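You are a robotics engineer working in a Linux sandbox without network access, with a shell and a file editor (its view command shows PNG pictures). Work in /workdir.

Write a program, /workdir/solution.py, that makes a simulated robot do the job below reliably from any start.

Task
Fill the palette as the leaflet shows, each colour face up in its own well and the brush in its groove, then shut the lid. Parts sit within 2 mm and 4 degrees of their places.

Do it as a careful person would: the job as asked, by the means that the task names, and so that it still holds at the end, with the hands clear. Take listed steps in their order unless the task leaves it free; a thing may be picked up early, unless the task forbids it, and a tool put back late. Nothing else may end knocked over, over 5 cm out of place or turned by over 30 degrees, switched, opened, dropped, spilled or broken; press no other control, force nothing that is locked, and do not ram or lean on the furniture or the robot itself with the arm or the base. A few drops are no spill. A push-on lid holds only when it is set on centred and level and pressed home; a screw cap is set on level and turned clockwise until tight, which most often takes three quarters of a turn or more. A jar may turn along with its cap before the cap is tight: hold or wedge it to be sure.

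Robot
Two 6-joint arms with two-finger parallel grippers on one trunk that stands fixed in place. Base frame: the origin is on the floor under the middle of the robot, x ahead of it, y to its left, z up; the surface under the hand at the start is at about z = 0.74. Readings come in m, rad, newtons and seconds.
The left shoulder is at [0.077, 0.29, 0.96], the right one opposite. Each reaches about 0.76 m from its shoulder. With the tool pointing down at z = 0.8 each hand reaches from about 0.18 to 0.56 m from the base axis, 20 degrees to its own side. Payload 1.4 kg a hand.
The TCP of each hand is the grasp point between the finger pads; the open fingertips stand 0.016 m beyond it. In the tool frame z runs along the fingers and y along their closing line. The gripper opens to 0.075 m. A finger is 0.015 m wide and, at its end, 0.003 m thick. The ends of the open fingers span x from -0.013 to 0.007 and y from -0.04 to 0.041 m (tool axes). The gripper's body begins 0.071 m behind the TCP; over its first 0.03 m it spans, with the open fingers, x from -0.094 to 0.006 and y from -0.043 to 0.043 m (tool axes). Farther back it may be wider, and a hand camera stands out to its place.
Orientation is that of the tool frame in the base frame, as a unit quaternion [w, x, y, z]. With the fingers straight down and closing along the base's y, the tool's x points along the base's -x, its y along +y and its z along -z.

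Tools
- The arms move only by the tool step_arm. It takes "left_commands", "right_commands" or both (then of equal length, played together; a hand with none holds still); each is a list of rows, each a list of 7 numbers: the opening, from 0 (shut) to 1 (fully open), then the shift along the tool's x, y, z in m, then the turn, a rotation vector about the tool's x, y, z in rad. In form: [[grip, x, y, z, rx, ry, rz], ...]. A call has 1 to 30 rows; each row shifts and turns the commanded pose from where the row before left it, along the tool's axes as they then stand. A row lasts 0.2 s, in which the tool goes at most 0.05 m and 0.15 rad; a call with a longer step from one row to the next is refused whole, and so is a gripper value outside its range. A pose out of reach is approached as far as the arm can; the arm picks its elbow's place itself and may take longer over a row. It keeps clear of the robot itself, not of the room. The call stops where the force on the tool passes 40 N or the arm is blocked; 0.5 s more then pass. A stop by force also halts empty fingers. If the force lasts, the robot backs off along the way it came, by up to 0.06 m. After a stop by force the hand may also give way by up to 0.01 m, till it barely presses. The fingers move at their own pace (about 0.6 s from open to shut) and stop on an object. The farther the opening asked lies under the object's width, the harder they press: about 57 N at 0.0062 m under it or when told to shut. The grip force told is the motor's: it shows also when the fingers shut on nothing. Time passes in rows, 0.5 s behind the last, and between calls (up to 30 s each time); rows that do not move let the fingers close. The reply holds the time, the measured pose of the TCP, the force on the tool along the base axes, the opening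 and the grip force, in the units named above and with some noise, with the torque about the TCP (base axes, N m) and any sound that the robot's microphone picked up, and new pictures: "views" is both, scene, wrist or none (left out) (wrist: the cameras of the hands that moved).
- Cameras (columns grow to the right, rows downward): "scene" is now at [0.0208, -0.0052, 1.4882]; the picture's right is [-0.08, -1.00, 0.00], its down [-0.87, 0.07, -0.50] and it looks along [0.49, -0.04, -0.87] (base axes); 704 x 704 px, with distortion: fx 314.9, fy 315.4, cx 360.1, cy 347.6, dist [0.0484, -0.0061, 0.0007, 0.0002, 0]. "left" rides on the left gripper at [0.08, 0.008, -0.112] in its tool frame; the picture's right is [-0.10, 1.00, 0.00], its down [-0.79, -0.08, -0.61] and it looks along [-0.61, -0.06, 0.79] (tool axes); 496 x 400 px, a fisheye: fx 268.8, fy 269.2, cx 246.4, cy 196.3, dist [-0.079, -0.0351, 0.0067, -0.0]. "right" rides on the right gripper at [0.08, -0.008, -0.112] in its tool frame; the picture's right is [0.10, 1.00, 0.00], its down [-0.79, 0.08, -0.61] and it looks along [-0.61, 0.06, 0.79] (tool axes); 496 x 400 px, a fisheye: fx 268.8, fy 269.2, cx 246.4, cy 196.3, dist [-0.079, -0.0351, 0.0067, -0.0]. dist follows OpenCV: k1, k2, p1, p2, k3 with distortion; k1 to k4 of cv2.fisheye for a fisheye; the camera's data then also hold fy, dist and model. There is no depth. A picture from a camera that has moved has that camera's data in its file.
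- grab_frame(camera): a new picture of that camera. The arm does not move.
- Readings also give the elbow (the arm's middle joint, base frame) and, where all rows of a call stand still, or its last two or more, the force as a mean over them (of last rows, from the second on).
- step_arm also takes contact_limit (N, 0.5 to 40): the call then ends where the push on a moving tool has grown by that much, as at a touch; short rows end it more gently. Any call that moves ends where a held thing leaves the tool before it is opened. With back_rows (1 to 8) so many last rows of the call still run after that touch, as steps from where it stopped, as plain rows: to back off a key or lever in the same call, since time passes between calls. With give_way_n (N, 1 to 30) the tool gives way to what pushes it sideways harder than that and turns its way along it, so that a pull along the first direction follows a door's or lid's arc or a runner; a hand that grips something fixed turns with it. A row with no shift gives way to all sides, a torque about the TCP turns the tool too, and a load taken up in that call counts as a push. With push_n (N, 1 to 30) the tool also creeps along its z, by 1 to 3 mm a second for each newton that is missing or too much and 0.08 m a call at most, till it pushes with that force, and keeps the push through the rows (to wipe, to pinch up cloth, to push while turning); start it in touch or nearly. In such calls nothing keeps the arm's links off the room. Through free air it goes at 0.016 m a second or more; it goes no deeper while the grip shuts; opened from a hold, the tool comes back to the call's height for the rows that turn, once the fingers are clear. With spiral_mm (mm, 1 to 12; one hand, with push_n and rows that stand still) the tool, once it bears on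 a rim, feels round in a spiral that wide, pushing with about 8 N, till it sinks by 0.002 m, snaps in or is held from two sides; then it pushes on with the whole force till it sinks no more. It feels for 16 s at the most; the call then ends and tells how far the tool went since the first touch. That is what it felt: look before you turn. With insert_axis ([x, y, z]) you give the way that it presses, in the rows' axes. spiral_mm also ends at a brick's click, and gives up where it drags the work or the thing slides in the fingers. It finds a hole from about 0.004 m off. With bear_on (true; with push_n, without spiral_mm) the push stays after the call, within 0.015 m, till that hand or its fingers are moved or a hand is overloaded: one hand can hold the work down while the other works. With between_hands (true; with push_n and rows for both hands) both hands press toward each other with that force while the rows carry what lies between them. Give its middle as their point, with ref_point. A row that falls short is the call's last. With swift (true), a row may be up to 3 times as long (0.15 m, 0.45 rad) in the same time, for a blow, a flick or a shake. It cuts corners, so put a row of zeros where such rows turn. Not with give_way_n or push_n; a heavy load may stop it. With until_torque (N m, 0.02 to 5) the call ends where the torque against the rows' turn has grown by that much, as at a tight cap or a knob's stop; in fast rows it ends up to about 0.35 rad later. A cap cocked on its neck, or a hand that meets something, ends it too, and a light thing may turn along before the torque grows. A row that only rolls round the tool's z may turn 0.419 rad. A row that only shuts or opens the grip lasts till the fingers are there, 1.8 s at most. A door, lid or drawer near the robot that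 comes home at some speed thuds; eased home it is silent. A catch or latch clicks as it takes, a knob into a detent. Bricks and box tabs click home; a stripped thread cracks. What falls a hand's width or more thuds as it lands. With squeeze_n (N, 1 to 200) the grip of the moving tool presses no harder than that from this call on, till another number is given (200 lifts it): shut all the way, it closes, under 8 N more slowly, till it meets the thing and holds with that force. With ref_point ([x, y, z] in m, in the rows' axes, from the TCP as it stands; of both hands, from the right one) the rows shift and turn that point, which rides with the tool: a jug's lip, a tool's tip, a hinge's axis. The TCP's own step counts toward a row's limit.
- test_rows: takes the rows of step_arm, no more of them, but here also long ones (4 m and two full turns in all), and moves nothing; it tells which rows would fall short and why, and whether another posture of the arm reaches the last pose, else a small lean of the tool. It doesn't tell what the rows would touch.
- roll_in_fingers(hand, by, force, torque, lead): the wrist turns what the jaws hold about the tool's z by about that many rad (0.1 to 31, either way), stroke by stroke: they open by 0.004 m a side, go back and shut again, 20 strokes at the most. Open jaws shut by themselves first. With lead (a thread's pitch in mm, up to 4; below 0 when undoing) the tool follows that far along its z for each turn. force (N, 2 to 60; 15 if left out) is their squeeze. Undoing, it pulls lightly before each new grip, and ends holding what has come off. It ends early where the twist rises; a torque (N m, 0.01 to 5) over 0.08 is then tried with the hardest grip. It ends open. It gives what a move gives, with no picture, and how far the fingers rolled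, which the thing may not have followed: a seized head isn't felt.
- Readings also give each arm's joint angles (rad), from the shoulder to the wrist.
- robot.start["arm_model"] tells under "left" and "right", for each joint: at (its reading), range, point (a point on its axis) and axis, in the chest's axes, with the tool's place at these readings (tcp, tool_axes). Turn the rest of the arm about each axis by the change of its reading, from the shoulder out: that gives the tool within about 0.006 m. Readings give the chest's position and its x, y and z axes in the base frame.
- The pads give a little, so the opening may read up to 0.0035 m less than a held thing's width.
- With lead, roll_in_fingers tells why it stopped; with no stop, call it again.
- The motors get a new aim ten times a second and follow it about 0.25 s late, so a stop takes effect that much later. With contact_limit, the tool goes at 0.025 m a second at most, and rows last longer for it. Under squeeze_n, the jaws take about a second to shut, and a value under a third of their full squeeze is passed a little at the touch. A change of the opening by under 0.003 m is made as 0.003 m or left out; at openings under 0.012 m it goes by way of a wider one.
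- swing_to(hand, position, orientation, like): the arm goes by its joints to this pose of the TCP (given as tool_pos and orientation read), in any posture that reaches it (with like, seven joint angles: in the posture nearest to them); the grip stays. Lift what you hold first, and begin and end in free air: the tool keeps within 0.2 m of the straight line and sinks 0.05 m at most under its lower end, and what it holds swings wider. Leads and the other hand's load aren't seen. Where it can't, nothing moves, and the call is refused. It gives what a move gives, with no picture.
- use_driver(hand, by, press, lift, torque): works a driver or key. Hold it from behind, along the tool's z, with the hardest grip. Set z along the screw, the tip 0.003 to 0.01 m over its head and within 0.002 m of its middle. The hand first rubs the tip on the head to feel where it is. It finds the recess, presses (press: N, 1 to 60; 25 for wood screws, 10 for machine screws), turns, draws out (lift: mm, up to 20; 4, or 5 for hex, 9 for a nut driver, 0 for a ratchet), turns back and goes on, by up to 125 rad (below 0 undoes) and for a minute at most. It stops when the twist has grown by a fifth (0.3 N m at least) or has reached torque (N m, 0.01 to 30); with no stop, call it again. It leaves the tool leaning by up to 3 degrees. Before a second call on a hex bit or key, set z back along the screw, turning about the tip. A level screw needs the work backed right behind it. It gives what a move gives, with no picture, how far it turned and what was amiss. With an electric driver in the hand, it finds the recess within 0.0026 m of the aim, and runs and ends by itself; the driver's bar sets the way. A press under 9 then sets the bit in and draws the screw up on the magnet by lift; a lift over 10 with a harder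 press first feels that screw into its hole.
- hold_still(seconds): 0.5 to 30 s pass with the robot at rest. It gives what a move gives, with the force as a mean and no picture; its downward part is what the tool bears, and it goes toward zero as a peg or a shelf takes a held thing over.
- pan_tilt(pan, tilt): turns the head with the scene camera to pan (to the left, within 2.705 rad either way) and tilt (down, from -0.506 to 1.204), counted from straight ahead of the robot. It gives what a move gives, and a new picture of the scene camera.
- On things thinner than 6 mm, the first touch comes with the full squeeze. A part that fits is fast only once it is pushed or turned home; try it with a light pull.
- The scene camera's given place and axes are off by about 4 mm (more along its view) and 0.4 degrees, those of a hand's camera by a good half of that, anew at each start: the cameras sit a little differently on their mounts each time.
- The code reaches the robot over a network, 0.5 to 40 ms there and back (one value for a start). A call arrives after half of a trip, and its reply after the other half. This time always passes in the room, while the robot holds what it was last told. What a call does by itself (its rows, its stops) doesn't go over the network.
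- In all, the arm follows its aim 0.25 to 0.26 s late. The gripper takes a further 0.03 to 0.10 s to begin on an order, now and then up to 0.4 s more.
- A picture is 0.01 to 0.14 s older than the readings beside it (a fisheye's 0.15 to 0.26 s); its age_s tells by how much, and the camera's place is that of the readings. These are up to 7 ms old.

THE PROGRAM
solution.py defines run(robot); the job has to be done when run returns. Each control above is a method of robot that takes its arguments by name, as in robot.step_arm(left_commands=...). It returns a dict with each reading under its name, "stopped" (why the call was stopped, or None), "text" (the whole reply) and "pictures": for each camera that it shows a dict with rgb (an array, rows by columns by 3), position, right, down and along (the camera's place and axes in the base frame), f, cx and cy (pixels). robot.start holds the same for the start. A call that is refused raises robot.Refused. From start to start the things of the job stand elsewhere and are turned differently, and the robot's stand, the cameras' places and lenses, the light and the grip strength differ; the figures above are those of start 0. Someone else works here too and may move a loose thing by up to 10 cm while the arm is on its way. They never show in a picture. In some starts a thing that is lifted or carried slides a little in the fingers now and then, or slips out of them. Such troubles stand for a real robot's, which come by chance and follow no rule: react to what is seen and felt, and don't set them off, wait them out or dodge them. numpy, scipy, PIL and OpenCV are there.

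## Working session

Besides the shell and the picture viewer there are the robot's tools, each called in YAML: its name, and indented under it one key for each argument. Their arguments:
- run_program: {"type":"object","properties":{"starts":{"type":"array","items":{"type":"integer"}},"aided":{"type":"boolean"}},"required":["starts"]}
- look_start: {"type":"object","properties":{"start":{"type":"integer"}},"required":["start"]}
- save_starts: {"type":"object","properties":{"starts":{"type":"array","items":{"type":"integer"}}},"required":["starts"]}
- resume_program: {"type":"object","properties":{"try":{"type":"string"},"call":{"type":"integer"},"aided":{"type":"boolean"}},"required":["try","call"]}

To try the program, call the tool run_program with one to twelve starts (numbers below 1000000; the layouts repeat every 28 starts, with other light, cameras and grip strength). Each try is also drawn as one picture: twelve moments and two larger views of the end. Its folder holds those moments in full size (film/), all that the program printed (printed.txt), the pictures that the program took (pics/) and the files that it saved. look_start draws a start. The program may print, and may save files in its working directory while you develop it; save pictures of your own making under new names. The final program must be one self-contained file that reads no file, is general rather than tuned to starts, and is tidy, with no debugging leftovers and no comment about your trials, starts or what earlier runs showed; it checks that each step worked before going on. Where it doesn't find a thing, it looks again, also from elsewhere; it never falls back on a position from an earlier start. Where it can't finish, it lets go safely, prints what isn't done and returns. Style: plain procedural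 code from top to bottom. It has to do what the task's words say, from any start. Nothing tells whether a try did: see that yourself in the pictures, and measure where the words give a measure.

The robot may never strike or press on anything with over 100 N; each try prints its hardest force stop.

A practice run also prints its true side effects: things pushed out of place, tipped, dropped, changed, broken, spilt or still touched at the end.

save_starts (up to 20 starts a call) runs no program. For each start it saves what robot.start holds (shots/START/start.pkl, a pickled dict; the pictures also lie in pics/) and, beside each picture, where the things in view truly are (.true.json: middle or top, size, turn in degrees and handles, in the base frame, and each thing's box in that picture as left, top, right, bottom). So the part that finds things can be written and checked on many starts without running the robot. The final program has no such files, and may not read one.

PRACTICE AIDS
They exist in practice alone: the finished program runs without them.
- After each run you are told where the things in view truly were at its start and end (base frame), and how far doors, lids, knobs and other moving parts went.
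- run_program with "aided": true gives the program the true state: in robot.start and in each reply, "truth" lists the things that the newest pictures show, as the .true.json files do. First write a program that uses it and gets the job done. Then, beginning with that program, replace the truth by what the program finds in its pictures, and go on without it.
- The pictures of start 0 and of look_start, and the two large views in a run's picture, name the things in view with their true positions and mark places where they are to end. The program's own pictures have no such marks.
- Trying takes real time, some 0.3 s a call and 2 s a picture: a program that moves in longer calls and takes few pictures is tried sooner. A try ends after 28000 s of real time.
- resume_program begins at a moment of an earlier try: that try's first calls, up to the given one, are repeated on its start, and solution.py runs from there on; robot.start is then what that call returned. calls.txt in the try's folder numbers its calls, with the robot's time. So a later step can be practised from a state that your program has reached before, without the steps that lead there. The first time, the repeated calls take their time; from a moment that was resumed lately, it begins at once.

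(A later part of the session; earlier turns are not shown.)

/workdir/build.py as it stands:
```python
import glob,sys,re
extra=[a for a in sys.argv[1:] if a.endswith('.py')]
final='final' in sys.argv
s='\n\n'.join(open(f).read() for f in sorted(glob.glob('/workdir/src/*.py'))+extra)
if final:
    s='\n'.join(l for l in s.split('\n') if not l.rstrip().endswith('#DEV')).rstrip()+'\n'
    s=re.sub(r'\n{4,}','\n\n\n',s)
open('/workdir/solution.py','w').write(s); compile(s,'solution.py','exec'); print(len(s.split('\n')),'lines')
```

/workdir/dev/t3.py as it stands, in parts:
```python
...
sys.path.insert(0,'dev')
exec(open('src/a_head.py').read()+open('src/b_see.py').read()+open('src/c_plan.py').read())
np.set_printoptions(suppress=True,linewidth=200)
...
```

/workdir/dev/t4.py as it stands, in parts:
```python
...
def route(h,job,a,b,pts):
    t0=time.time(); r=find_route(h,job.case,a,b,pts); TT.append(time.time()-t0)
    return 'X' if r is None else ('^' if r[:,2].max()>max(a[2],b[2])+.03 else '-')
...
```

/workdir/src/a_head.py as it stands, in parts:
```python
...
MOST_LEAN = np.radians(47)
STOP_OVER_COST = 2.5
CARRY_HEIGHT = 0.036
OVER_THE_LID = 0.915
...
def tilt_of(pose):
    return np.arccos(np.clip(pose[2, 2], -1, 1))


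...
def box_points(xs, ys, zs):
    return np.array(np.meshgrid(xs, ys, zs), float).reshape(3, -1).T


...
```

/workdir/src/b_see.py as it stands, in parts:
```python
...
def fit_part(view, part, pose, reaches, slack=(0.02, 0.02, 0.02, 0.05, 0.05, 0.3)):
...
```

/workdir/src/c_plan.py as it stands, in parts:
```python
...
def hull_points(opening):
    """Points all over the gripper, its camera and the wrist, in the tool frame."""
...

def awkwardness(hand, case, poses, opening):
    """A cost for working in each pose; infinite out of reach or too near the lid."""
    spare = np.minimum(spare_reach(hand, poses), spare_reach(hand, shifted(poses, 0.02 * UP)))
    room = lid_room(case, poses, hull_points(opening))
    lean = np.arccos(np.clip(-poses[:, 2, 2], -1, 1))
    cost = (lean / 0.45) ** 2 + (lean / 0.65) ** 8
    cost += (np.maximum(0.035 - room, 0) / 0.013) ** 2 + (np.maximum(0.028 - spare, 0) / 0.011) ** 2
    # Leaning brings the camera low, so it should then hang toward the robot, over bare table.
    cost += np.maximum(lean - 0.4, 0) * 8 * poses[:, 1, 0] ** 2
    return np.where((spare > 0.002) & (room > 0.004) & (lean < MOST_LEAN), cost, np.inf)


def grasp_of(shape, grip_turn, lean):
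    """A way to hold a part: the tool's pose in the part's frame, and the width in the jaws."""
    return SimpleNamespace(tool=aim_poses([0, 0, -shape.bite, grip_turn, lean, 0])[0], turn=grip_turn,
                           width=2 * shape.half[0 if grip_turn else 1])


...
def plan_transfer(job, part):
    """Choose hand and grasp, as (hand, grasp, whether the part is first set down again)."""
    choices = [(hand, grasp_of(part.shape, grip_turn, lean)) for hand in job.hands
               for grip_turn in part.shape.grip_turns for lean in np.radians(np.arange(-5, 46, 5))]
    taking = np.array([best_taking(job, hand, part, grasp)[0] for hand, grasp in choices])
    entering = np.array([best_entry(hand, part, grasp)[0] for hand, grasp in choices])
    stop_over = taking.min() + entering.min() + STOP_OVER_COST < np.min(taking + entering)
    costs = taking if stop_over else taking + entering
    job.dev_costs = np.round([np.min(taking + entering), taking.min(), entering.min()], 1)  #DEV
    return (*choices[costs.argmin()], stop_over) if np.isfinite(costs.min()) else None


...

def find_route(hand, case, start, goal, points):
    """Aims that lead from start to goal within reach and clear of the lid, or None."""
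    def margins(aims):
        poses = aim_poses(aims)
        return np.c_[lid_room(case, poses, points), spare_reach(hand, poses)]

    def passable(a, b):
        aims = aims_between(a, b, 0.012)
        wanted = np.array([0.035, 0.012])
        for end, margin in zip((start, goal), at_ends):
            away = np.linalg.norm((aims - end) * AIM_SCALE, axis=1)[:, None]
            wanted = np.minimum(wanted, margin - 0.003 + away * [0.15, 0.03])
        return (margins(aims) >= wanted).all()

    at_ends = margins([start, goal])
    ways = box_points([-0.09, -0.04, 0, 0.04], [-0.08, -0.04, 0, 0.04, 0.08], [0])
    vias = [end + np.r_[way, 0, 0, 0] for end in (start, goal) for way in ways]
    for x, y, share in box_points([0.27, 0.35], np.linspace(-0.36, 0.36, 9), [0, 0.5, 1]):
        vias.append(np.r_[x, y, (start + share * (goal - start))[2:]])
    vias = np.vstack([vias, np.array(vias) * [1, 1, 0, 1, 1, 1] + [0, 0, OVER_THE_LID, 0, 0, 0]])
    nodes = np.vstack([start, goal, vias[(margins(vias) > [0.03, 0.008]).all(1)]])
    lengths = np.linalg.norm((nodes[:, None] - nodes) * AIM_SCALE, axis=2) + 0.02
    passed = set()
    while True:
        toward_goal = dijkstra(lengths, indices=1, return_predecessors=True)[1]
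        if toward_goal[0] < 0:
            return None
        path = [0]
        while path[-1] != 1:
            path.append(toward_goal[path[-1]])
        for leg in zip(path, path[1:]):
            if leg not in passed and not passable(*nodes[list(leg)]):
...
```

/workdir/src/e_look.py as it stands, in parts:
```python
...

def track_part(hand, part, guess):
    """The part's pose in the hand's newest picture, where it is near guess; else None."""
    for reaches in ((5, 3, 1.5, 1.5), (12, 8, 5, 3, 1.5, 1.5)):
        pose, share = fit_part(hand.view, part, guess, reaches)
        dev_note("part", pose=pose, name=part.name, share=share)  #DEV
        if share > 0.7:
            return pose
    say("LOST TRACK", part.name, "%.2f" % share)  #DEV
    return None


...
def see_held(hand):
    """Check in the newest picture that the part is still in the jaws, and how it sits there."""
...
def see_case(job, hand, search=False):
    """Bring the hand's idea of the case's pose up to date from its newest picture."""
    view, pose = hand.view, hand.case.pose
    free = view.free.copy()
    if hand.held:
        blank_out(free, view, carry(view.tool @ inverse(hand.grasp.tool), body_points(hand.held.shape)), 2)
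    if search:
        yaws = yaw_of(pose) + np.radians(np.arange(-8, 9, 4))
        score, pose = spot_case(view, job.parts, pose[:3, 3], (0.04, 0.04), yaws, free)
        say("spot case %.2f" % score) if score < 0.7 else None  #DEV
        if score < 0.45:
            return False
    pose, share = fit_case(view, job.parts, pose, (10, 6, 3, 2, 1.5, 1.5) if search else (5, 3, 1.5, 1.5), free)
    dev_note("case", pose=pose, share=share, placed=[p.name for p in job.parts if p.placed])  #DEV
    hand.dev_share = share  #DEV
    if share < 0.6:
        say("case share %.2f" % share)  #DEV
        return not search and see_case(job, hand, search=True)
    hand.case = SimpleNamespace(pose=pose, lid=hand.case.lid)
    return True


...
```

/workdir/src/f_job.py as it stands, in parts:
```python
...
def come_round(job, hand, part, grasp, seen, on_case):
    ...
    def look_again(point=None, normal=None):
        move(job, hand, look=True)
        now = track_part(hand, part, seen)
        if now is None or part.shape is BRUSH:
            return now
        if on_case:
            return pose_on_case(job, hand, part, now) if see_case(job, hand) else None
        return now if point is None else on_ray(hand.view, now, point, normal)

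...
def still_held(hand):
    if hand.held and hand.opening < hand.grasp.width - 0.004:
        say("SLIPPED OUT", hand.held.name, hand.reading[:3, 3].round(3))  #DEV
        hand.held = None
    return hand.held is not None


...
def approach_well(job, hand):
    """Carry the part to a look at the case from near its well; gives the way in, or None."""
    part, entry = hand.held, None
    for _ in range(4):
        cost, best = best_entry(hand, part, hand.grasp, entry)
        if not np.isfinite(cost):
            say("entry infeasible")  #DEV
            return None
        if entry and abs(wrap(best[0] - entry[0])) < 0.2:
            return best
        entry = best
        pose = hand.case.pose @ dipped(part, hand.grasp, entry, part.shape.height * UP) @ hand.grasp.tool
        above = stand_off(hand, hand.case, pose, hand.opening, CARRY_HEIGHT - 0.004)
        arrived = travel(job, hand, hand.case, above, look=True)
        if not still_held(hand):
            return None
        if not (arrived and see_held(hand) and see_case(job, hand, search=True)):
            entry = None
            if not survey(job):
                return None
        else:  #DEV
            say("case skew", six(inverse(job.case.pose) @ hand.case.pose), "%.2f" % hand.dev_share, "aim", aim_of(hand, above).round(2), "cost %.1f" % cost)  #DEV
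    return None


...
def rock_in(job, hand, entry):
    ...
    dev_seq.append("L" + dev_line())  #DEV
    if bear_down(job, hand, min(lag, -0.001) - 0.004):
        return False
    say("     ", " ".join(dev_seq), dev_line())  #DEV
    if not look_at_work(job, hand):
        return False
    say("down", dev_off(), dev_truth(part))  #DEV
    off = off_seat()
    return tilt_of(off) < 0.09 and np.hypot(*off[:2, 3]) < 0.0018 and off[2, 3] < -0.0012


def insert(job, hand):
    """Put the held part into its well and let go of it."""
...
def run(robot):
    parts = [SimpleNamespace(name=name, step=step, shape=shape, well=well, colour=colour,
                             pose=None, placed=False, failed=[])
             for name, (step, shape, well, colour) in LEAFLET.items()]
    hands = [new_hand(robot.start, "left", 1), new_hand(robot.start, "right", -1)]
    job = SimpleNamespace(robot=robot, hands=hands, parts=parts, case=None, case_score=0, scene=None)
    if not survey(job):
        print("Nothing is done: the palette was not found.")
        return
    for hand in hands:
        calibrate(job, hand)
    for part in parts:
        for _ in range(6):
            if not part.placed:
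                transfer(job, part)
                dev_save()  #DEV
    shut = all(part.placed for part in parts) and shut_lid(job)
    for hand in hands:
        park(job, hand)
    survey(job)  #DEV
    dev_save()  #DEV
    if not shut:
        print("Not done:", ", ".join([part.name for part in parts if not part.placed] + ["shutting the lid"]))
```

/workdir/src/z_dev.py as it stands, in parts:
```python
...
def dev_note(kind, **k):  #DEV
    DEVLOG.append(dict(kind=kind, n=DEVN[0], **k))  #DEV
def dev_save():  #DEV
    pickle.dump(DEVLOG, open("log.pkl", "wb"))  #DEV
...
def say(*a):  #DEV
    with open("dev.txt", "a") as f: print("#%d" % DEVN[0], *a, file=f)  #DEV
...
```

View /workdir/view/a.png

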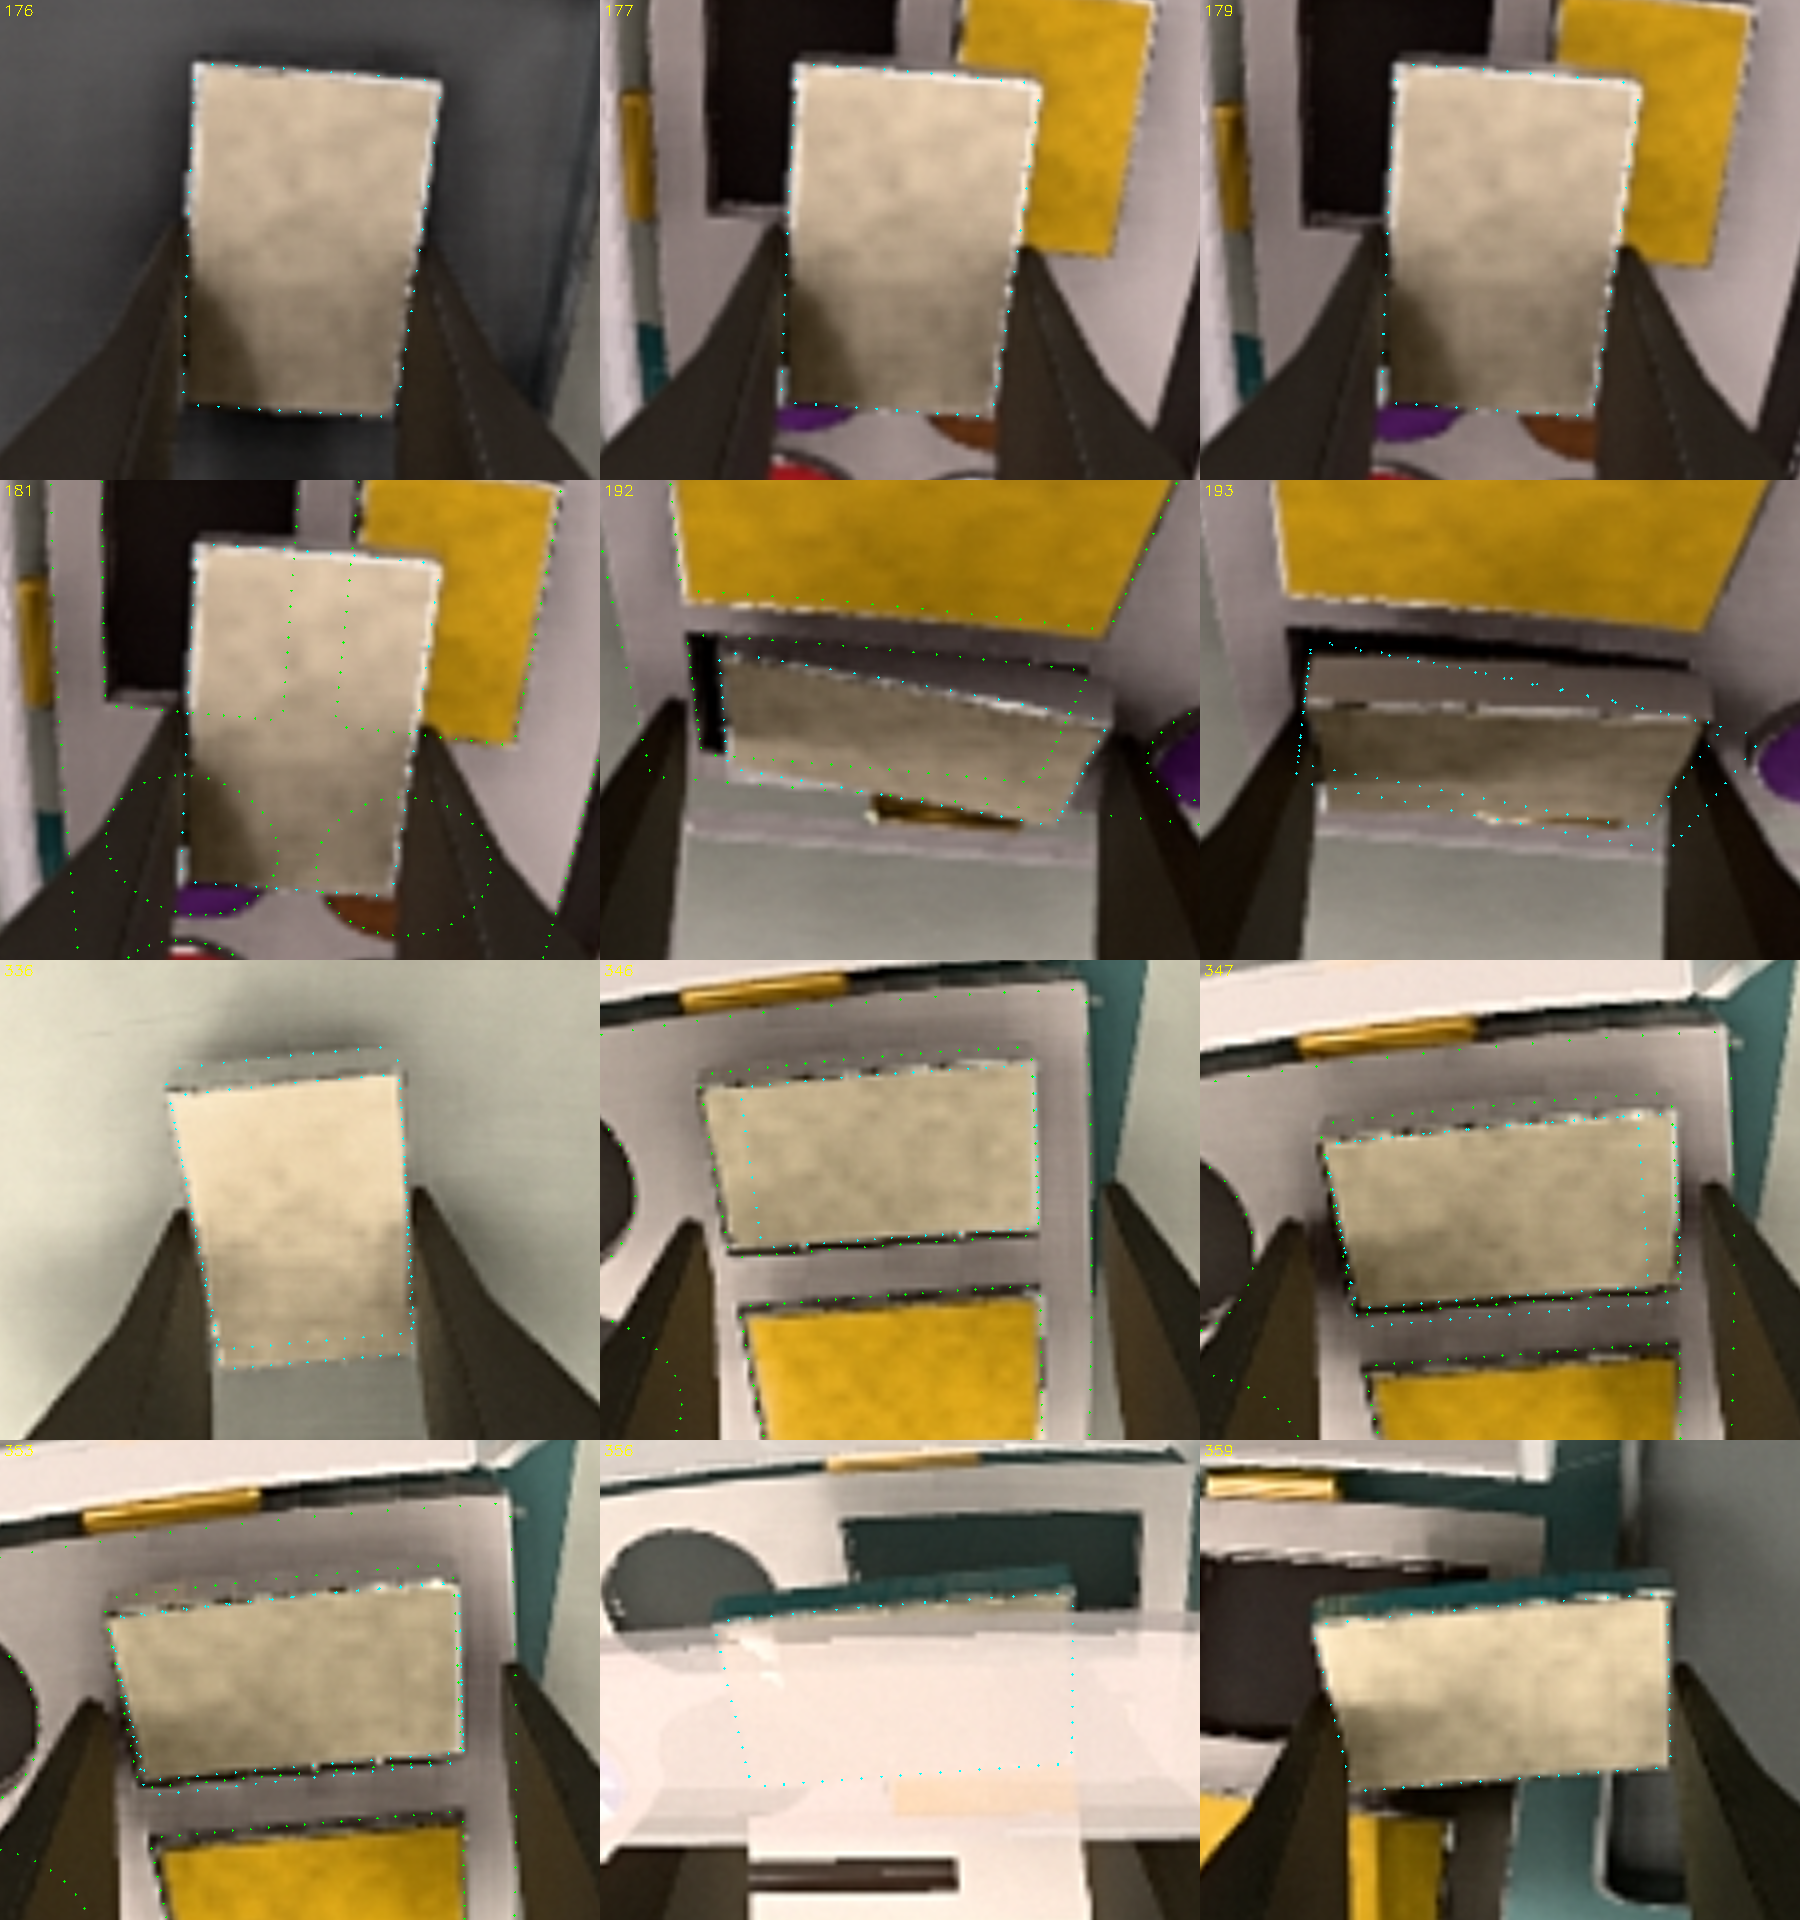

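```bash
cd /workdir && cat > dev/ed.py <<'EOF'
def sub(f,a,b,n=1):
    f='/workdir/'+f; s=open(f).read(); assert s.count(a)>=1,(f,a); assert n==0 or s.count(a)==1,('many',f,a); open(f,'w').write(s.replace(a,b))
def fn(f,name,new):
    """replace the top-level function name by new"""
    import re
    f='/workdir/'+f; s=open(f).read(); m=re.search(r'^def %s\(.*?(?=^\S|\Z)'%name,s,re.S|re.M) 
    m=re.search(r'^def %s\(.*?\n(?=\n\n\S|\Z)'%name,s,re.S|re.M); assert m,name
    open(f,'w').write(s[:m.start()]+new.strip('\n')+'\n'+s[m.end():] if new.strip() else s[:m.start()]+s[m.end():].lstrip('\n'))
EOF
python - <<'EOF'
import sys; sys.path.insert(0,'dev')
from ed import *
fn('src/e_look.py','track_part','''
def track_part(hand, part, guess):
    """The part's pose in the hand's newest picture, where it is near guess; else None."""
    fits = [fit_part(hand.view, part, guess, reaches) for reaches in ((5, 3, 1.5, 1.5), (12, 8, 5, 3, 1.5, 1.5))]
    pose, share = fits[fits[1][1] > fits[0][1] + 0.05]
    dev_note("part", pose=pose, name=part.name, share=share)  #DEV
    say("LOW SHARE", part.name, "%.2f" % share) if share < 0.7 else None  #DEV
    return pose if share > 0.55 else None
''')
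sub('src/e_look.py','fits[fits[1][1] > fits[0][1] + 0.05]','fits[1] if fits[1][1] > fits[0][1] + 0.05 else fits[0]')
sub('src/f_job.py','''        if not still_held(hand):
            return None
        if not (arrived and see_held(hand) and see_case(job, hand, search=True)):
''','''        if not still_held(hand) or (arrived and not see_held(hand)):
            return None
        if not (arrived and see_case(job, hand, search=True)):
''')
sub('src/f_job.py','return tilt_of(off) < 0.09 and np.hypot(*off[:2, 3]) < 0.0018 and off[2, 3] < -0.0012','return tilt_of(off) < 0.1 and np.hypot(*off[:2, 3]) < 0.003 and off[2, 3] < -0.0008')
sub('src/c_plan.py','def find_route(hand, case, start, goal, points):\n    """Aims that lead from start to goal within reach and clear of the lid, or None."""','def find_route(hand, case, start, goal, points):\n    """Aims that lead from start to goal within reach and clear of the lid, or None.\n\n    A held part is carried low where that can be done, lest it fall far.\n    """')
sub('src/c_plan.py','''    passed = set()
''','''    if hand.held:
        lengths += 0.5 * (np.maximum.outer(nodes[:, 2], nodes[:, 2]) >= OVER_THE_LID)
    passed = set()
''')
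sub('dev/t4.py','''    t0=time.time(); r=find_route''','''    h.held=len(pts)!=len(hull_points(0)); t0=time.time(); r=find_route''')
sub('src/f_job.py','''                dev_save()  #DEV
    shut''','''                dev_save()  #DEV
        if not part.placed:
            break
    shut''')
EOF
(python dev/t4.py "[0,2,3,5,9,12,15]" > /tmp/a.txt &  python dev/t4.py "[16,17,21,22,24,27,14]" > /tmp/b.txt; wait); cat /tmp/a.txt /tmp/b.txt | cut -c1-260
```

```text
    purple               red                  orange               pink                 brown                blue                 teal                 green                yellow               cream                brush               
 0  L---3 15 r16 s20     L---3 15 r16 s36     R---1 10 r10 s35     L---1 11 r15 s82     L---3 15 r43 s28     R---0  6 r47 s52     L---0 11 r43 s77     L---0  6 r47 s80     R---0 16 r48 s62     R---0 30 r21 s60     R---0  2 r83 s67     4.0 0.2
 2  L-^-3 15 r14 s33     L-^-0 16 r8 s72      R---1 11 r11 s61     L-^-1 11 r15 s55     L-^-3 15 r51 s26     R---1 11 r33 s44     L---0 11 r40 s65     L-^-0  6 r47 s73     r-->L---0 35 r48 s31 r-->L---0 30 r10 s33 R---0 12 r82 s44     7.8 0.9
 3  L-^-0 11 r8 s65      L-^-1 10 r10 s32     R---1 22 r10 s31     L-^-1 11 r15 s55     L-^-0 16 r43 s51     R---1 27 r48 s30     L-^-0  6 r47 s71     L-^-0  6 r47 s78     r-->L---0 25 r48 s25 r-->L---0 21 r10 s37 R---0 27 r79 s32     9.3 1.0
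 5  R---3 15 r16 s42     L---1 31 r20 s31     R---3 15 r16 s43     L---1 31 r20 s26     L---1 22 r37 s30     R-^-0  6 r47 s83     L---1 22 r36 s25     L---1 27 r37 s37     R---0  8 r37 s98     R---1  8 r10 s105    R---0  3 r81 s63     4.9 0.5
 9  R---3 15 r16 s37     l-->R---3 15 r16 s28 R---2 27 r10 s35     l-->R---2 31 r10 s19 l-->R---0 16 r42 s75 R---3 15 r47 s29     l-->R---0 31 r47 s66 R---1 31 r27 s30     R---0  8 r37 s68     R---1  8 r10 s75     R---0 12 r82 s40     4.8 0.1
12  l-->R---2 31 r20 s49 L---3 15 r16 s27     R---1 31 r20 s49     L---1 11 r15 s49     l-^>R---1 22 r48 s40 R---1 11 r40 s32     L---0 21 r47 s76     L---0 11 r36 s73     R---3 26 r50 s20     l-->L----0  8 r10 s-122 R---0 12 r82 s36     4.7 0.2
15  R---3 15 r16 s79     l-->R---3 15 r16 s69 R-^-3 15 r16 s56     l-->R---3 15 r16 s40 R---1 27 r31 s150    R-^-0  6 r47 s79     l-->R---0 11 r41 s73 R---1 27 r31 s103    R-^-0  8 r37 s103    R-^-1  8 r10 s99     R-^-0 27 r79 s143    7.5 0.9
    purple               red                  orange               pink                 brown                blue                 teal                 green                yellow               cream                brush               
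16  L-^-3 15 r16 s22     L-^-3 15 r16 s39     R---1 11 r11 s68     L-^-1 11 r15 s69     L-^-0 11 r46 s69     R---0 21 r40 s61     L-^-0  6 r47 s82     L-^-0  6 r47 s89     r-->L---0 16 r48 s24 r-->L---0 11 r10 s29 R---0 12 r82 s47     11.0 1.8
17  l-->R---3 15 r16 s38 l-->R---2 11 r8 s65  R---0 21 r7 s68      l-->R---0 31 r9 s66  l-->R---0 11 r46 s79 R-^-3 10 r42 s29     l-->R---0 26 r38 s75 l-->R---1 27 r31 s51 R---0  8 r37 s89     R-^-1  8 r10 s75     R---0 27 r79 s96     8.0 0.9
21  L---3 15 r16 s13     L---3 15 r16 s32     R---2 31 r20 s48     L---1 11 r15 s73     L---1 22 r48 s28     R---1 27 r49 s47     L---0 16 r46 s85     L---0  6 r47 s75     r-->L---0 35 r48 s34 r-->L---0 35 r9 s38  R---0 22 r80 s23     4.6 0.2
22  l-->R---2 31 r20 s51 L---3 15 r16 s30     R---1 31 r20 s50     L---1 11 r15 s46     L---2 27 r31 s41     R---1 11 r33 s29     L---0 21 r45 s81     L---0 11 r46 s75     r-->R---0 35 r48 s45 r-->L---0 35 r9 s21  R---0 12 r82 s38     5.3 0.3
24  L---1 11 r8 s71      L---3 15 r16 s48     R---1 31 r20 s53     L---1 11 r15 s80     L---0 21 r45 s85     R---1 11 r40 s33     L---0  6 r47 s80     L---0  6 r47 s90     r-->L---0 25 r48 s41 r-->L---0 21 r10 s32 R---0 12 r82 s40     6.1 0.5
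27  L-^-3 15 r16 s41     L-^-3 15 r16 s57     R---1 10 r10 s65     L-^-1 11 r15 s86     L-^-0 11 r40 s69     R---0  6 r42 s46     L-^-0  6 r47 s88     L-^-0  6 r47 s97     R---0 25 r48 s28     R---0 35 r22 s35     R---0  2 r83 s54     8.4 1.0
14  L---1 31 r20 s54     L---1 31 r20 s69     R---1 31 r20 s75     L---1 11 r10 s33     L---0  6 r47 s23     R---2 10 r50 s57     L---0  6 r47 s39     L---0  6 r47 s43     R---0  8 r37 s69     R---1  8 r10 s85     R---0  2 r83 s41     3.8 0.1
```

```bash
cd /workdir && python - <<'EOF'
import sys; sys.path.insert(0,'dev')
from ed import *
sub('src/c_plan.py','''def awkwardness(''','''def lean_cost(lean):
    return (lean / 0.45) ** 2 + (lean / 0.65) ** 8


def awkwardness(''')
sub('src/c_plan.py','    cost = (lean / 0.45) ** 2 + (lean / 0.65) ** 8\n','    cost = lean_cost(lean)\n')
sub('src/c_plan.py','''    stop_over = taking.min() + entering.min() + STOP_OVER_COST < np.min(taking + entering)
''','''    afresh = entering + [lean_cost(grasp.lean) for _, grasp in choices]
    stop_over = taking.min() + STOP_OVER_COST + afresh.min() < np.min(taking + entering)
''')
sub('src/c_plan.py','''turn=grip_turn,
                           width=''','''
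                           turn=grip_turn, lean=lean, width=''')
sub('src/c_plan.py',"grip_turn, lean, 0])[0], \n","grip_turn, lean, 0])[0],\n")
sub('src/c_plan.py','box_points([0.27, 0.35], np.linspace','box_points([0.21, 0.27, 0.35], np.linspace')
sub('src/a_head.py','STOP_OVER_COST = 2.5','STOP_OVER_COST = 2.0')
EOF
(python dev/t4.py "range(0,14)" > /tmp/a.txt &  python dev/t4.py "range(14,28)" > /tmp/b.txt; wait); cat /tmp/a.txt /tmp/b.txt | sed 's/ r[0-9]* s[0-9]*//g; s/   */  /g' | cut -c1-260
```

```text
  purple  red  orange  pink  brown  blue  teal  green  yellow  cream  brush  
 0  L---3 15  L---3 15  R---1 10  L---1 11  l-->R---0  6 R---0  6  L---0 11  L---0  6  R---0 16  R---0 30  R---0  2  5.2 0.4
 1  R---1 31  L---1 31  R---1 31  L---1 11  L---1 18  R---0  6  L---0  6  L---0  6  R---0  8  R---0  6  R---0  2  3.6 0.0
 2  L-^-3 15  L---0 16  R---1 11  L---1 11  L-^-3 15  R---1 11  L---0 11  L---0  6  R---0 35  r-->L---0 30 R---0 12  7.8 0.6
 3  L---0 11  L---1 10  r-->L---3 15 L---1 11  L---0 16  r-->L---0 11 L---0  6  L---0  6  r-->L---0 25 r-->L---0 21 r-->L---0 12 10.0 0.7
 4  R---1 31  l-->R---1 31 R---1 31  L---2 31  l-->R---1 11 R---2 11  L---1 27  L---1 22  R---0  6  R---0 30  R---0  2  4.6 0.1
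 5  R---3 15  L---1 31  R---3 15  L---1 31  L---1 22  R-^-0  6  l-->R---0 11 l-->R---0 16 R---0  8  R---1  8  R---0  3  7.2 0.8
 6  L---1 31  L---1 10  r-->L---1 10 L---1 11  L---0  6  R---1 22  L---0  6  L---0  6  R---1 11  R---0 30  R---0 12  4.3 0.1
 7  L---2 31  L---1 31  R---1 31  L---1 11  L---1 22  R---0  6  L---0  6  L---0  6  R---0  8  R---0  6  R---0  2  3.8 0.0
 8  L---3 15  L---3 15  R---1 31  L---1 11  L---1 18  R---1 11  L---0 11  L---0  6  R---3 26  r-->L---0 25 R---0  7  7.2 0.7
 9  R---3 15  l-->R---3 15 R---2 27  l-->R---2 31 l-->R---0 16 R---3 15  l-->R---0 31 R---1 31  R---0  8  R---1  8  R---0 12  6.2 0.2
10  L---3 15  L---0 16  R---3 15  L---1 11  L---0 26  R---1 18  L---0 11  L---0  6  R---0 35  r-->L---0 30 R---0 12  8.8 0.8
11  L---1 27  L---3 15  r-->L---3 15 L---1 11  L---1 27  r-->L---1 18 L---0 16  L---0  6  R---0 40  r-->L---0 40  r-->L---0 17 5.3 0.1
12  l-->R---2 31 L---3 15  R---1 31  L---1 11  l-^>R---1 22 R---1 11  L---0 21  L---0 11  R---3 26  R---1 40  R---0 12  6.0 0.3
13  R---3 20  l-->R---0 36  R---0 46  NONE  l-->R---1 27 R---1 31  l-->R---1 36 R---1 46  R---0 21  R---1 16  r-->R---0 37 7.4 0.3
  purple  red  orange  pink  brown  blue  teal  green  yellow  cream  brush  
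14  L---1 31  L---1 31  R---1 31  L---1 11  L---0  6  R---2 10  L---0  6  L---0  6  R---0  8  R---1  8  R---0  2  4.1 0.2
15  R---3 15  l-->R---3 15 R---3 15  l-->R---3 15 l-->R---0  6 R-^-0  6  l-->R---0 11 R---1 27  R---0  8  R---1  8  R---0 27  8.4 0.8
16  L-^-3 15  L-^-3 15  R---1 11  L---1 11  L-^-0 11  R---0 21  L---0  6  L---0  6  r-->L---0 16 r-->L---0 11 R---0 12  11.9 2.2
17  l-->R---3 15 l-->R---2 11  R---0 21  l-->R---0 31  l-->R---0 11 R-^-3 10  l-->R---0 26 l-->R---1 27 R---0  8  R---1  8  R---0 27  9.8 0.7
18  L---1 31  L---1 31  R---3 15  L---1 31  L---1 22  R---0 16  L---1 22  L---1 27  R---0  8  R---1  8  R---0 27  4.9 0.3
19  L---1 31  L---1 31  r-->L---1 31 L---1 31  L---0  6  r-->L---1 11 L---1 11  L---1 11  R---0 11  R-^-0  6  R---0 22  5.0 0.2
20  L---1 31  L---1 31  R---1 31  L---1 11  L---1 11  R---0  6  L---0  6  L---0  6  R---0  8  R---1  8  R---0  2  4.0 0.2
21  L---3 15  L---3 15  R---2 31  L---1 11  L---1 22  R---1 27  L---0 16  L---0  6  r-->L---0 35 r-->L---0 35  R---0 22  6.2 0.4
22  l-->R---2 31 L---3 15  R---1 31  L---1 11  L---2 27  R---1 11  L---0 21  L---0 11  R---0 35  r-->L---0 35  R---0 12  7.3 0.5
23  l-->R---1 11 L---3 15  R---1 11  L---1 11  l-->R---0  6 R---0  6  L---0 11  L---0  6  R---0  8  R---0 30  R---0  2  5.0 0.1
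24  L---1 11  L---3 15  R---1 31  L---1 11  L---0 21  R---1 11  L---0  6  L---0  6  r-->L---0 25 r-->L---0 21 R---0 12  9.2 1.1
25  R---1 31  l-->R---1 31 R---1 31  L---1 11  l-->R---1 22 R---1 22  L---1 18  L---0 16  R---0 25  R---0 35  R---0  2  4.8 0.1
26  R---1 31  l-->R---1 31 R---1 31  l-->R---1 36 l-->R---0 11 R---2 11  l-->R---1 22 L---2 31  R---0 21  R---0 30  R---0  7  5.4 0.1
27  L---3 15  L---3 15  R---1 10  L---1 11  L---0 11  R---0  6  L---0  6  L---0  6  R---0 25  R---0 35  R---0  2  8.7 1.2
```

```bash
cd /workdir && python build.py
```

```text
1450 lines
```

run_program:
  starts: [29,44,51,25]
  aided: true

```text
start 29: the program ran to its end; ended at 1324 s after 1018 calls; force stops 0; side effects: none; picture: runs/019_start29/film.png
truly, at the start (base frame, m): palette case middle [0.466, -0.015, 0.745], turned -85.0 degrees; round colour pan middle [0.418, 0.297, 0.748], turned -88.0 degrees; round colour pan middle [0.497, -0.292, 0.748], turned -90.0 degrees; round colour pan middle [0.488, 0.231, 0.748], turned -88.0 degrees; round colour pan middle [0.423, 0.161, 0.748], turned -88.0 degrees; round colour pan middle [0.42, 0.229, 0.748], turned -88.0 degrees; round colour pan middle [0.486, 0.299, 0.748], turned -88.0 degrees; round colour pan middle [0.497, -0.225, 0.748], turned -90.0 degrees; round colour pan middle [0.491, 0.163, 0.748], turned -88.0 degrees; oblong powder pan middle [0.428, -0.395, 0.748], turned -90.0 degrees; oblong powder pan middle [0.497, -0.38, 0.748], turned -90.0 degrees; double-ended brush middle [0.427, -0.267, 0.756], turned -90.0 degrees; face cloth middle [0.496, 0.466, 0.758], its own corners [[0.594, 0.554, 0.756], [0.405, 0.555, 0.747], [0.396, 0.403, 0.747], [0.594, 0.376, 0.751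]], 39% lying open; face cloth tray middle [0.495, 0.465, 0.76], turned -90.0 degrees; palette lid middle [0.557, -0.007, 0.81], turned to 108.4 degrees (shut 0.0, open 108.0); pan and brush tray middle [0.463, -0.31, 0.748], turned -90.0 degrees
truly, at the end (base frame, m): palette case middle [0.465, -0.016, 0.745], turned -85.0 degrees; round colour pan middle [0.492, 0.078, 0.75], turned 159.0 degrees; round colour pan middle [0.495, 0.038, 0.75], turned -73.0 degrees; round colour pan middle [0.499, -0.002, 0.75], turned -83.0 degrees; round colour pan middle [0.502, -0.042, 0.75], turned -71.0 degrees; round colour pan middle [0.452, 0.075, 0.75], turned -175.0 degrees; round colour pan middle [0.456, 0.035, 0.75], turned 166.0 degrees; round colour pan middle [0.459, -0.006, 0.75], turned 56.0 degrees; round colour pan middle [0.462, -0.046, 0.75], turned 157.0 degrees; oblong powder pan middle [0.507, -0.096, 0.75], turned 95.0 degrees; oblong powder pan middle [0.468, -0.1, 0.75], turned -85.0 degrees; double-ended brush middle [0.422, -0.02, 0.751], turned -85.0 degrees; face cloth middle [0.496, 0.466, 0.758], its own corners [[0.594, 0.554, 0.756], [0.405, 0.555, 0.747], [0.396, 0.403, 0.747], [0.594, 0.376, 0.751]], 39% lying open; face cloth tray middle [0.495, 0.465, 0.76], turned -90.0 degrees; pan and brush tray middle [0.463, -0.31, 0.748], turned -90.0 degrees; pressed pan tray middle [0.455, 0.23, 0.745], turned -88.0 degrees
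truly, parts that move: palette lid turns from 0 (shut) to 108 (open) degrees: 108.4 at the start, -0 to 110 on the way, -0 at the end

start 44: the program ran to its end; ended at 1139 s after 962 calls; force stops 0; side effects: none; picture: runs/019_start44/film.png
truly, at the start (base frame, m): palette case middle [0.428, 0.06, 0.745], turned 9.0 degrees; round colour pan middle [0.434, 0.389, 0.748], turned -88.0 degrees; round colour pan middle [0.49, -0.179, 0.748], turned -83.0 degrees; round colour pan middle [0.504, 0.323, 0.748], turned -88.0 degrees; round colour pan middle [0.438, 0.253, 0.748], turned -88.0 degrees; round colour pan middle [0.436, 0.321, 0.748], turned -88.0 degrees; round colour pan middle [0.502, 0.391, 0.748], turned -88.0 degrees; round colour pan middle [0.482, -0.113, 0.748], turned -83.0 degrees; round colour pan middle [0.506, 0.255, 0.748], turned -88.0 degrees; oblong powder pan middle [0.435, -0.29, 0.748], turned -83.0 degrees; oblong powder pan middle [0.501, -0.266, 0.748], turned -83.0 degrees; double-ended brush middle [0.417, -0.163, 0.756], turned -83.0 degrees; palette lid middle [0.414, 0.15, 0.81], turned to 108.7 degrees (shut 0.0, open 108.0); pressed pan tray middle [0.47, 0.322, 0.745], turned -88.0 degrees; pan and brush tray middle [0.459, -0.201, 0.748], turned -83.0 degrees; face cloth middle [0.496, 0.566, 0.758], its own corners [[0.594, 0.654, 0.756], [0.405, 0.655, 0.747], [0.396, 0.503, 0.747], [0.594, 0.476, 0.751]], 39% lying open
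truly, at the end (base frame, m): palette case middle [0.428, 0.059, 0.745], turned 9.0 degrees; round colour pan middle [0.332, 0.079, 0.75], turned -114.0 degrees; round colour pan middle [0.372, 0.085, 0.75], turned -73.0 degrees; round colour pan middle [0.411, 0.091, 0.75], turned 148.0 degrees; round colour pan middle [0.451, 0.097, 0.75], turned 157.0 degrees; round colour pan middle [0.338, 0.04, 0.75], turned -122.0 degrees; round colour pan middle [0.377, 0.045, 0.75], turned -132.0 degrees; round colour pan middle [0.417, 0.052, 0.75], turned -82.0 degrees; round colour pan middle [0.457, 0.058, 0.75], turned -92.0 degrees; oblong powder pan middle [0.504, 0.106, 0.75], turned 9.0 degrees; oblong powder pan middle [0.51, 0.066, 0.75], turned 9.0 degrees; double-ended brush middle [0.436, 0.018, 0.753], turned -171.0 degrees; pressed pan tray middle [0.47, 0.322, 0.745], turned -88.0 degrees; face cloth middle [0.496, 0.566, 0.758], its own corners [[0.594, 0.654, 0.756], [0.405, 0.655, 0.747], [0.396, 0.503, 0.747], [0.594, 0.476, 0.751]], 39% lying open; face cloth tray middle [0.495, 0.565, 0.76], turned -90.0 degrees; pan and brush tray middle [0.459, -0.201, 0.748], turned -83.0 degrees
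truly, parts that move: palette lid turns from 0 (shut) to 108 (open) degrees: 108.7 at the start, 0.3 to 110 on the way, 0.3 at the end

start 51: the program ran to its end; ended at 1567 s after 1243 calls; force stops 1, the hardest at 40 N; side effects: none; picture: runs/019_start51/film.png
truly, at the start (base frame, m): palette case middle [0.461, -0.022, 0.745], turned -60.0 degrees; round colour pan middle [0.436, 0.298, 0.748], turned -90.0 degrees; round colour pan middle [0.504, -0.287, 0.748], turned -90.0 degrees; round colour pan middle [0.504, 0.23, 0.748], turned -90.0 degrees; round colour pan middle [0.436, 0.162, 0.748], turned -90.0 degrees; round colour pan middle [0.436, 0.23, 0.748], turned -90.0 degrees; round colour pan middle [0.504, 0.298, 0.748], turned -90.0 degrees; round colour pan middle [0.513, -0.199, 0.748], turned -45.0 degrees; round colour pan middle [0.504, 0.162, 0.748], turned -90.0 degrees; oblong powder pan middle [0.435, -0.39, 0.748], turned -90.0 degrees; oblong powder pan middle [0.504, -0.375, 0.748], turned -90.0 degrees; double-ended brush middle [0.434, -0.262, 0.756], turned -90.0 degrees; pressed pan tray middle [0.47, 0.23, 0.745], turned -90.0 degrees; palette lid middle [0.54, 0.024, 0.81], turned to 108.7 degrees (shut 0.0, open 108.0); pan and brush tray middle [0.47, -0.305, 0.748], turned -90.0 degrees; face cloth middle [0.496, 0.466, 0.758], its own corners [[0.594, 0.554, 0.756], [0.405, 0.555, 0.747], [0.396, 0.403, 0.747], [0.594, 0.376, 0.751]], 39% lying open
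truly, at the end (base frame, m): palette case middle [0.461, -0.022, 0.745], turned -60.0 degrees; round colour pan middle [0.446, 0.075, 0.75], turned 170.0 degrees; round colour pan middle [0.466, 0.04, 0.75], turned 95.0 degrees; round colour pan middle [0.486, 0.005, 0.75], turned 81.0 degrees; round colour pan middle [0.506, -0.029, 0.75], turned 175.0 degrees; round colour pan middle [0.411, 0.055, 0.75], turned -151.0 degrees; round colour pan middle [0.431, 0.021, 0.75], turned -140.0 degrees; round colour pan middle [0.452, -0.015, 0.75], turned -31.0 degrees; round colour pan middle [0.471, -0.05, 0.75], turned 6.0 degrees; oblong powder pan middle [0.533, -0.077, 0.75], turned -61.0 degrees; oblong powder pan middle [0.498, -0.097, 0.75], turned -60.0 degrees; double-ended brush middle [0.424, -0.044, 0.751], turned -60.0 degrees; face cloth middle [0.496, 0.466, 0.758], its own corners [[0.594, 0.554, 0.756], [0.405, 0.555, 0.747], [0.396, 0.403, 0.747], [0.594, 0.376, 0.751]], 39% lying open; face cloth tray middle [0.495, 0.465, 0.76], turned -90.0 degrees; pan and brush tray middle [0.47, -0.305, 0.748], turned -90.0 degrees; pressed pan tray middle [0.47, 0.23, 0.745], turned -90.0 degrees
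truly, parts that move: palette lid turns from 0 (shut) to 108 (open) degrees: 108.7 at the start, -0 to 110 on the way, -0 at the end

start 25: the program ran to its end; ended at 1035 s after 820 calls; force stops 0; side effects: none; picture: runs/019_start25/film.png
truly, at the start (base frame, m): palette case middle [0.536, -0.03, 0.745], turned -60.0 degrees; round colour pan middle [0.436, 0.298, 0.748], turned -90.0 degrees; round colour pan middle [0.49, -0.297, 0.748], turned -93.0 degrees; round colour pan middle [0.504, 0.23, 0.748], turned -90.0 degrees; round colour pan middle [0.436, 0.162, 0.748], turned -90.0 degrees; round colour pan middle [0.436, 0.23, 0.748], turned -90.0 degrees; round colour pan middle [0.504, 0.298, 0.748], turned -90.0 degrees; round colour pan middle [0.493, -0.23, 0.748], turned -93.0 degrees; round colour pan middle [0.504, 0.162, 0.748], turned -90.0 degrees; oblong powder pan middle [0.416, -0.397, 0.748], turned -93.0 degrees; oblong powder pan middle [0.486, -0.385, 0.748], turned -93.0 degrees; double-ended brush middle [0.421, -0.269, 0.756], turned -93.0 degrees; face cloth middle [0.496, 0.466, 0.758], its own corners [[0.594, 0.554, 0.756], [0.405, 0.555, 0.747], [0.396, 0.403, 0.747], [0.594, 0.376, 0.751]], 39% lying open; face cloth tray middle [0.495, 0.465, 0.76], turned -90.0 degrees; pressed pan tray middle [0.47, 0.23, 0.745], turned -90.0 degrees; pan and brush tray middle [0.455, -0.314, 0.748], turned -93.0 degrees
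truly, at the end (base frame, m): palette case middle [0.536, -0.03, 0.745], turned -59.0 degrees; round colour pan middle [0.519, 0.065, 0.75], turned 130.0 degrees; round colour pan middle [0.541, 0.031, 0.75], turned -49.0 degrees; round colour pan middle [0.561, -0.003, 0.75], turned 153.0 degrees; round colour pan middle [0.582, -0.038, 0.75], turned -71.0 degrees; round colour pan middle [0.436, 0.23, 0.748], turned -90.0 degrees; round colour pan middle [0.31, -0.002, 0.744], turned 119.0 degrees; round colour pan middle [0.526, -0.024, 0.75], turned 8.0 degrees; round colour pan middle [0.547, -0.058, 0.75], turned -109.0 degrees; oblong powder pan middle [0.416, -0.397, 0.748], turned -93.0 degrees; oblong powder pan middle [0.486, -0.385, 0.748], turned -93.0 degrees; double-ended brush middle [0.421, -0.269, 0.756], turned -93.0 degrees; face cloth middle [0.496, 0.466, 0.758], its own corners [[0.594, 0.554, 0.756], [0.405, 0.555, 0.747], [0.396, 0.403, 0.747], [0.594, 0.376, 0.751]], 39% lying open; face cloth tray middle [0.495, 0.465, 0.76], turned -90.0 degrees; pan and brush tray middle [0.455, -0.314, 0.748], turned -93.0 degrees; pressed pan tray middle [0.47, 0.23, 0.745], turned -90.0 degrees
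truly, parts that move: palette lid turns from 0 (shut) to 108 (open) degrees: 108.7 at the start, 108.7 to 110 on the way, 110 at the end
Not done: teal, green, yellow, cream, brush, shutting the lid
```

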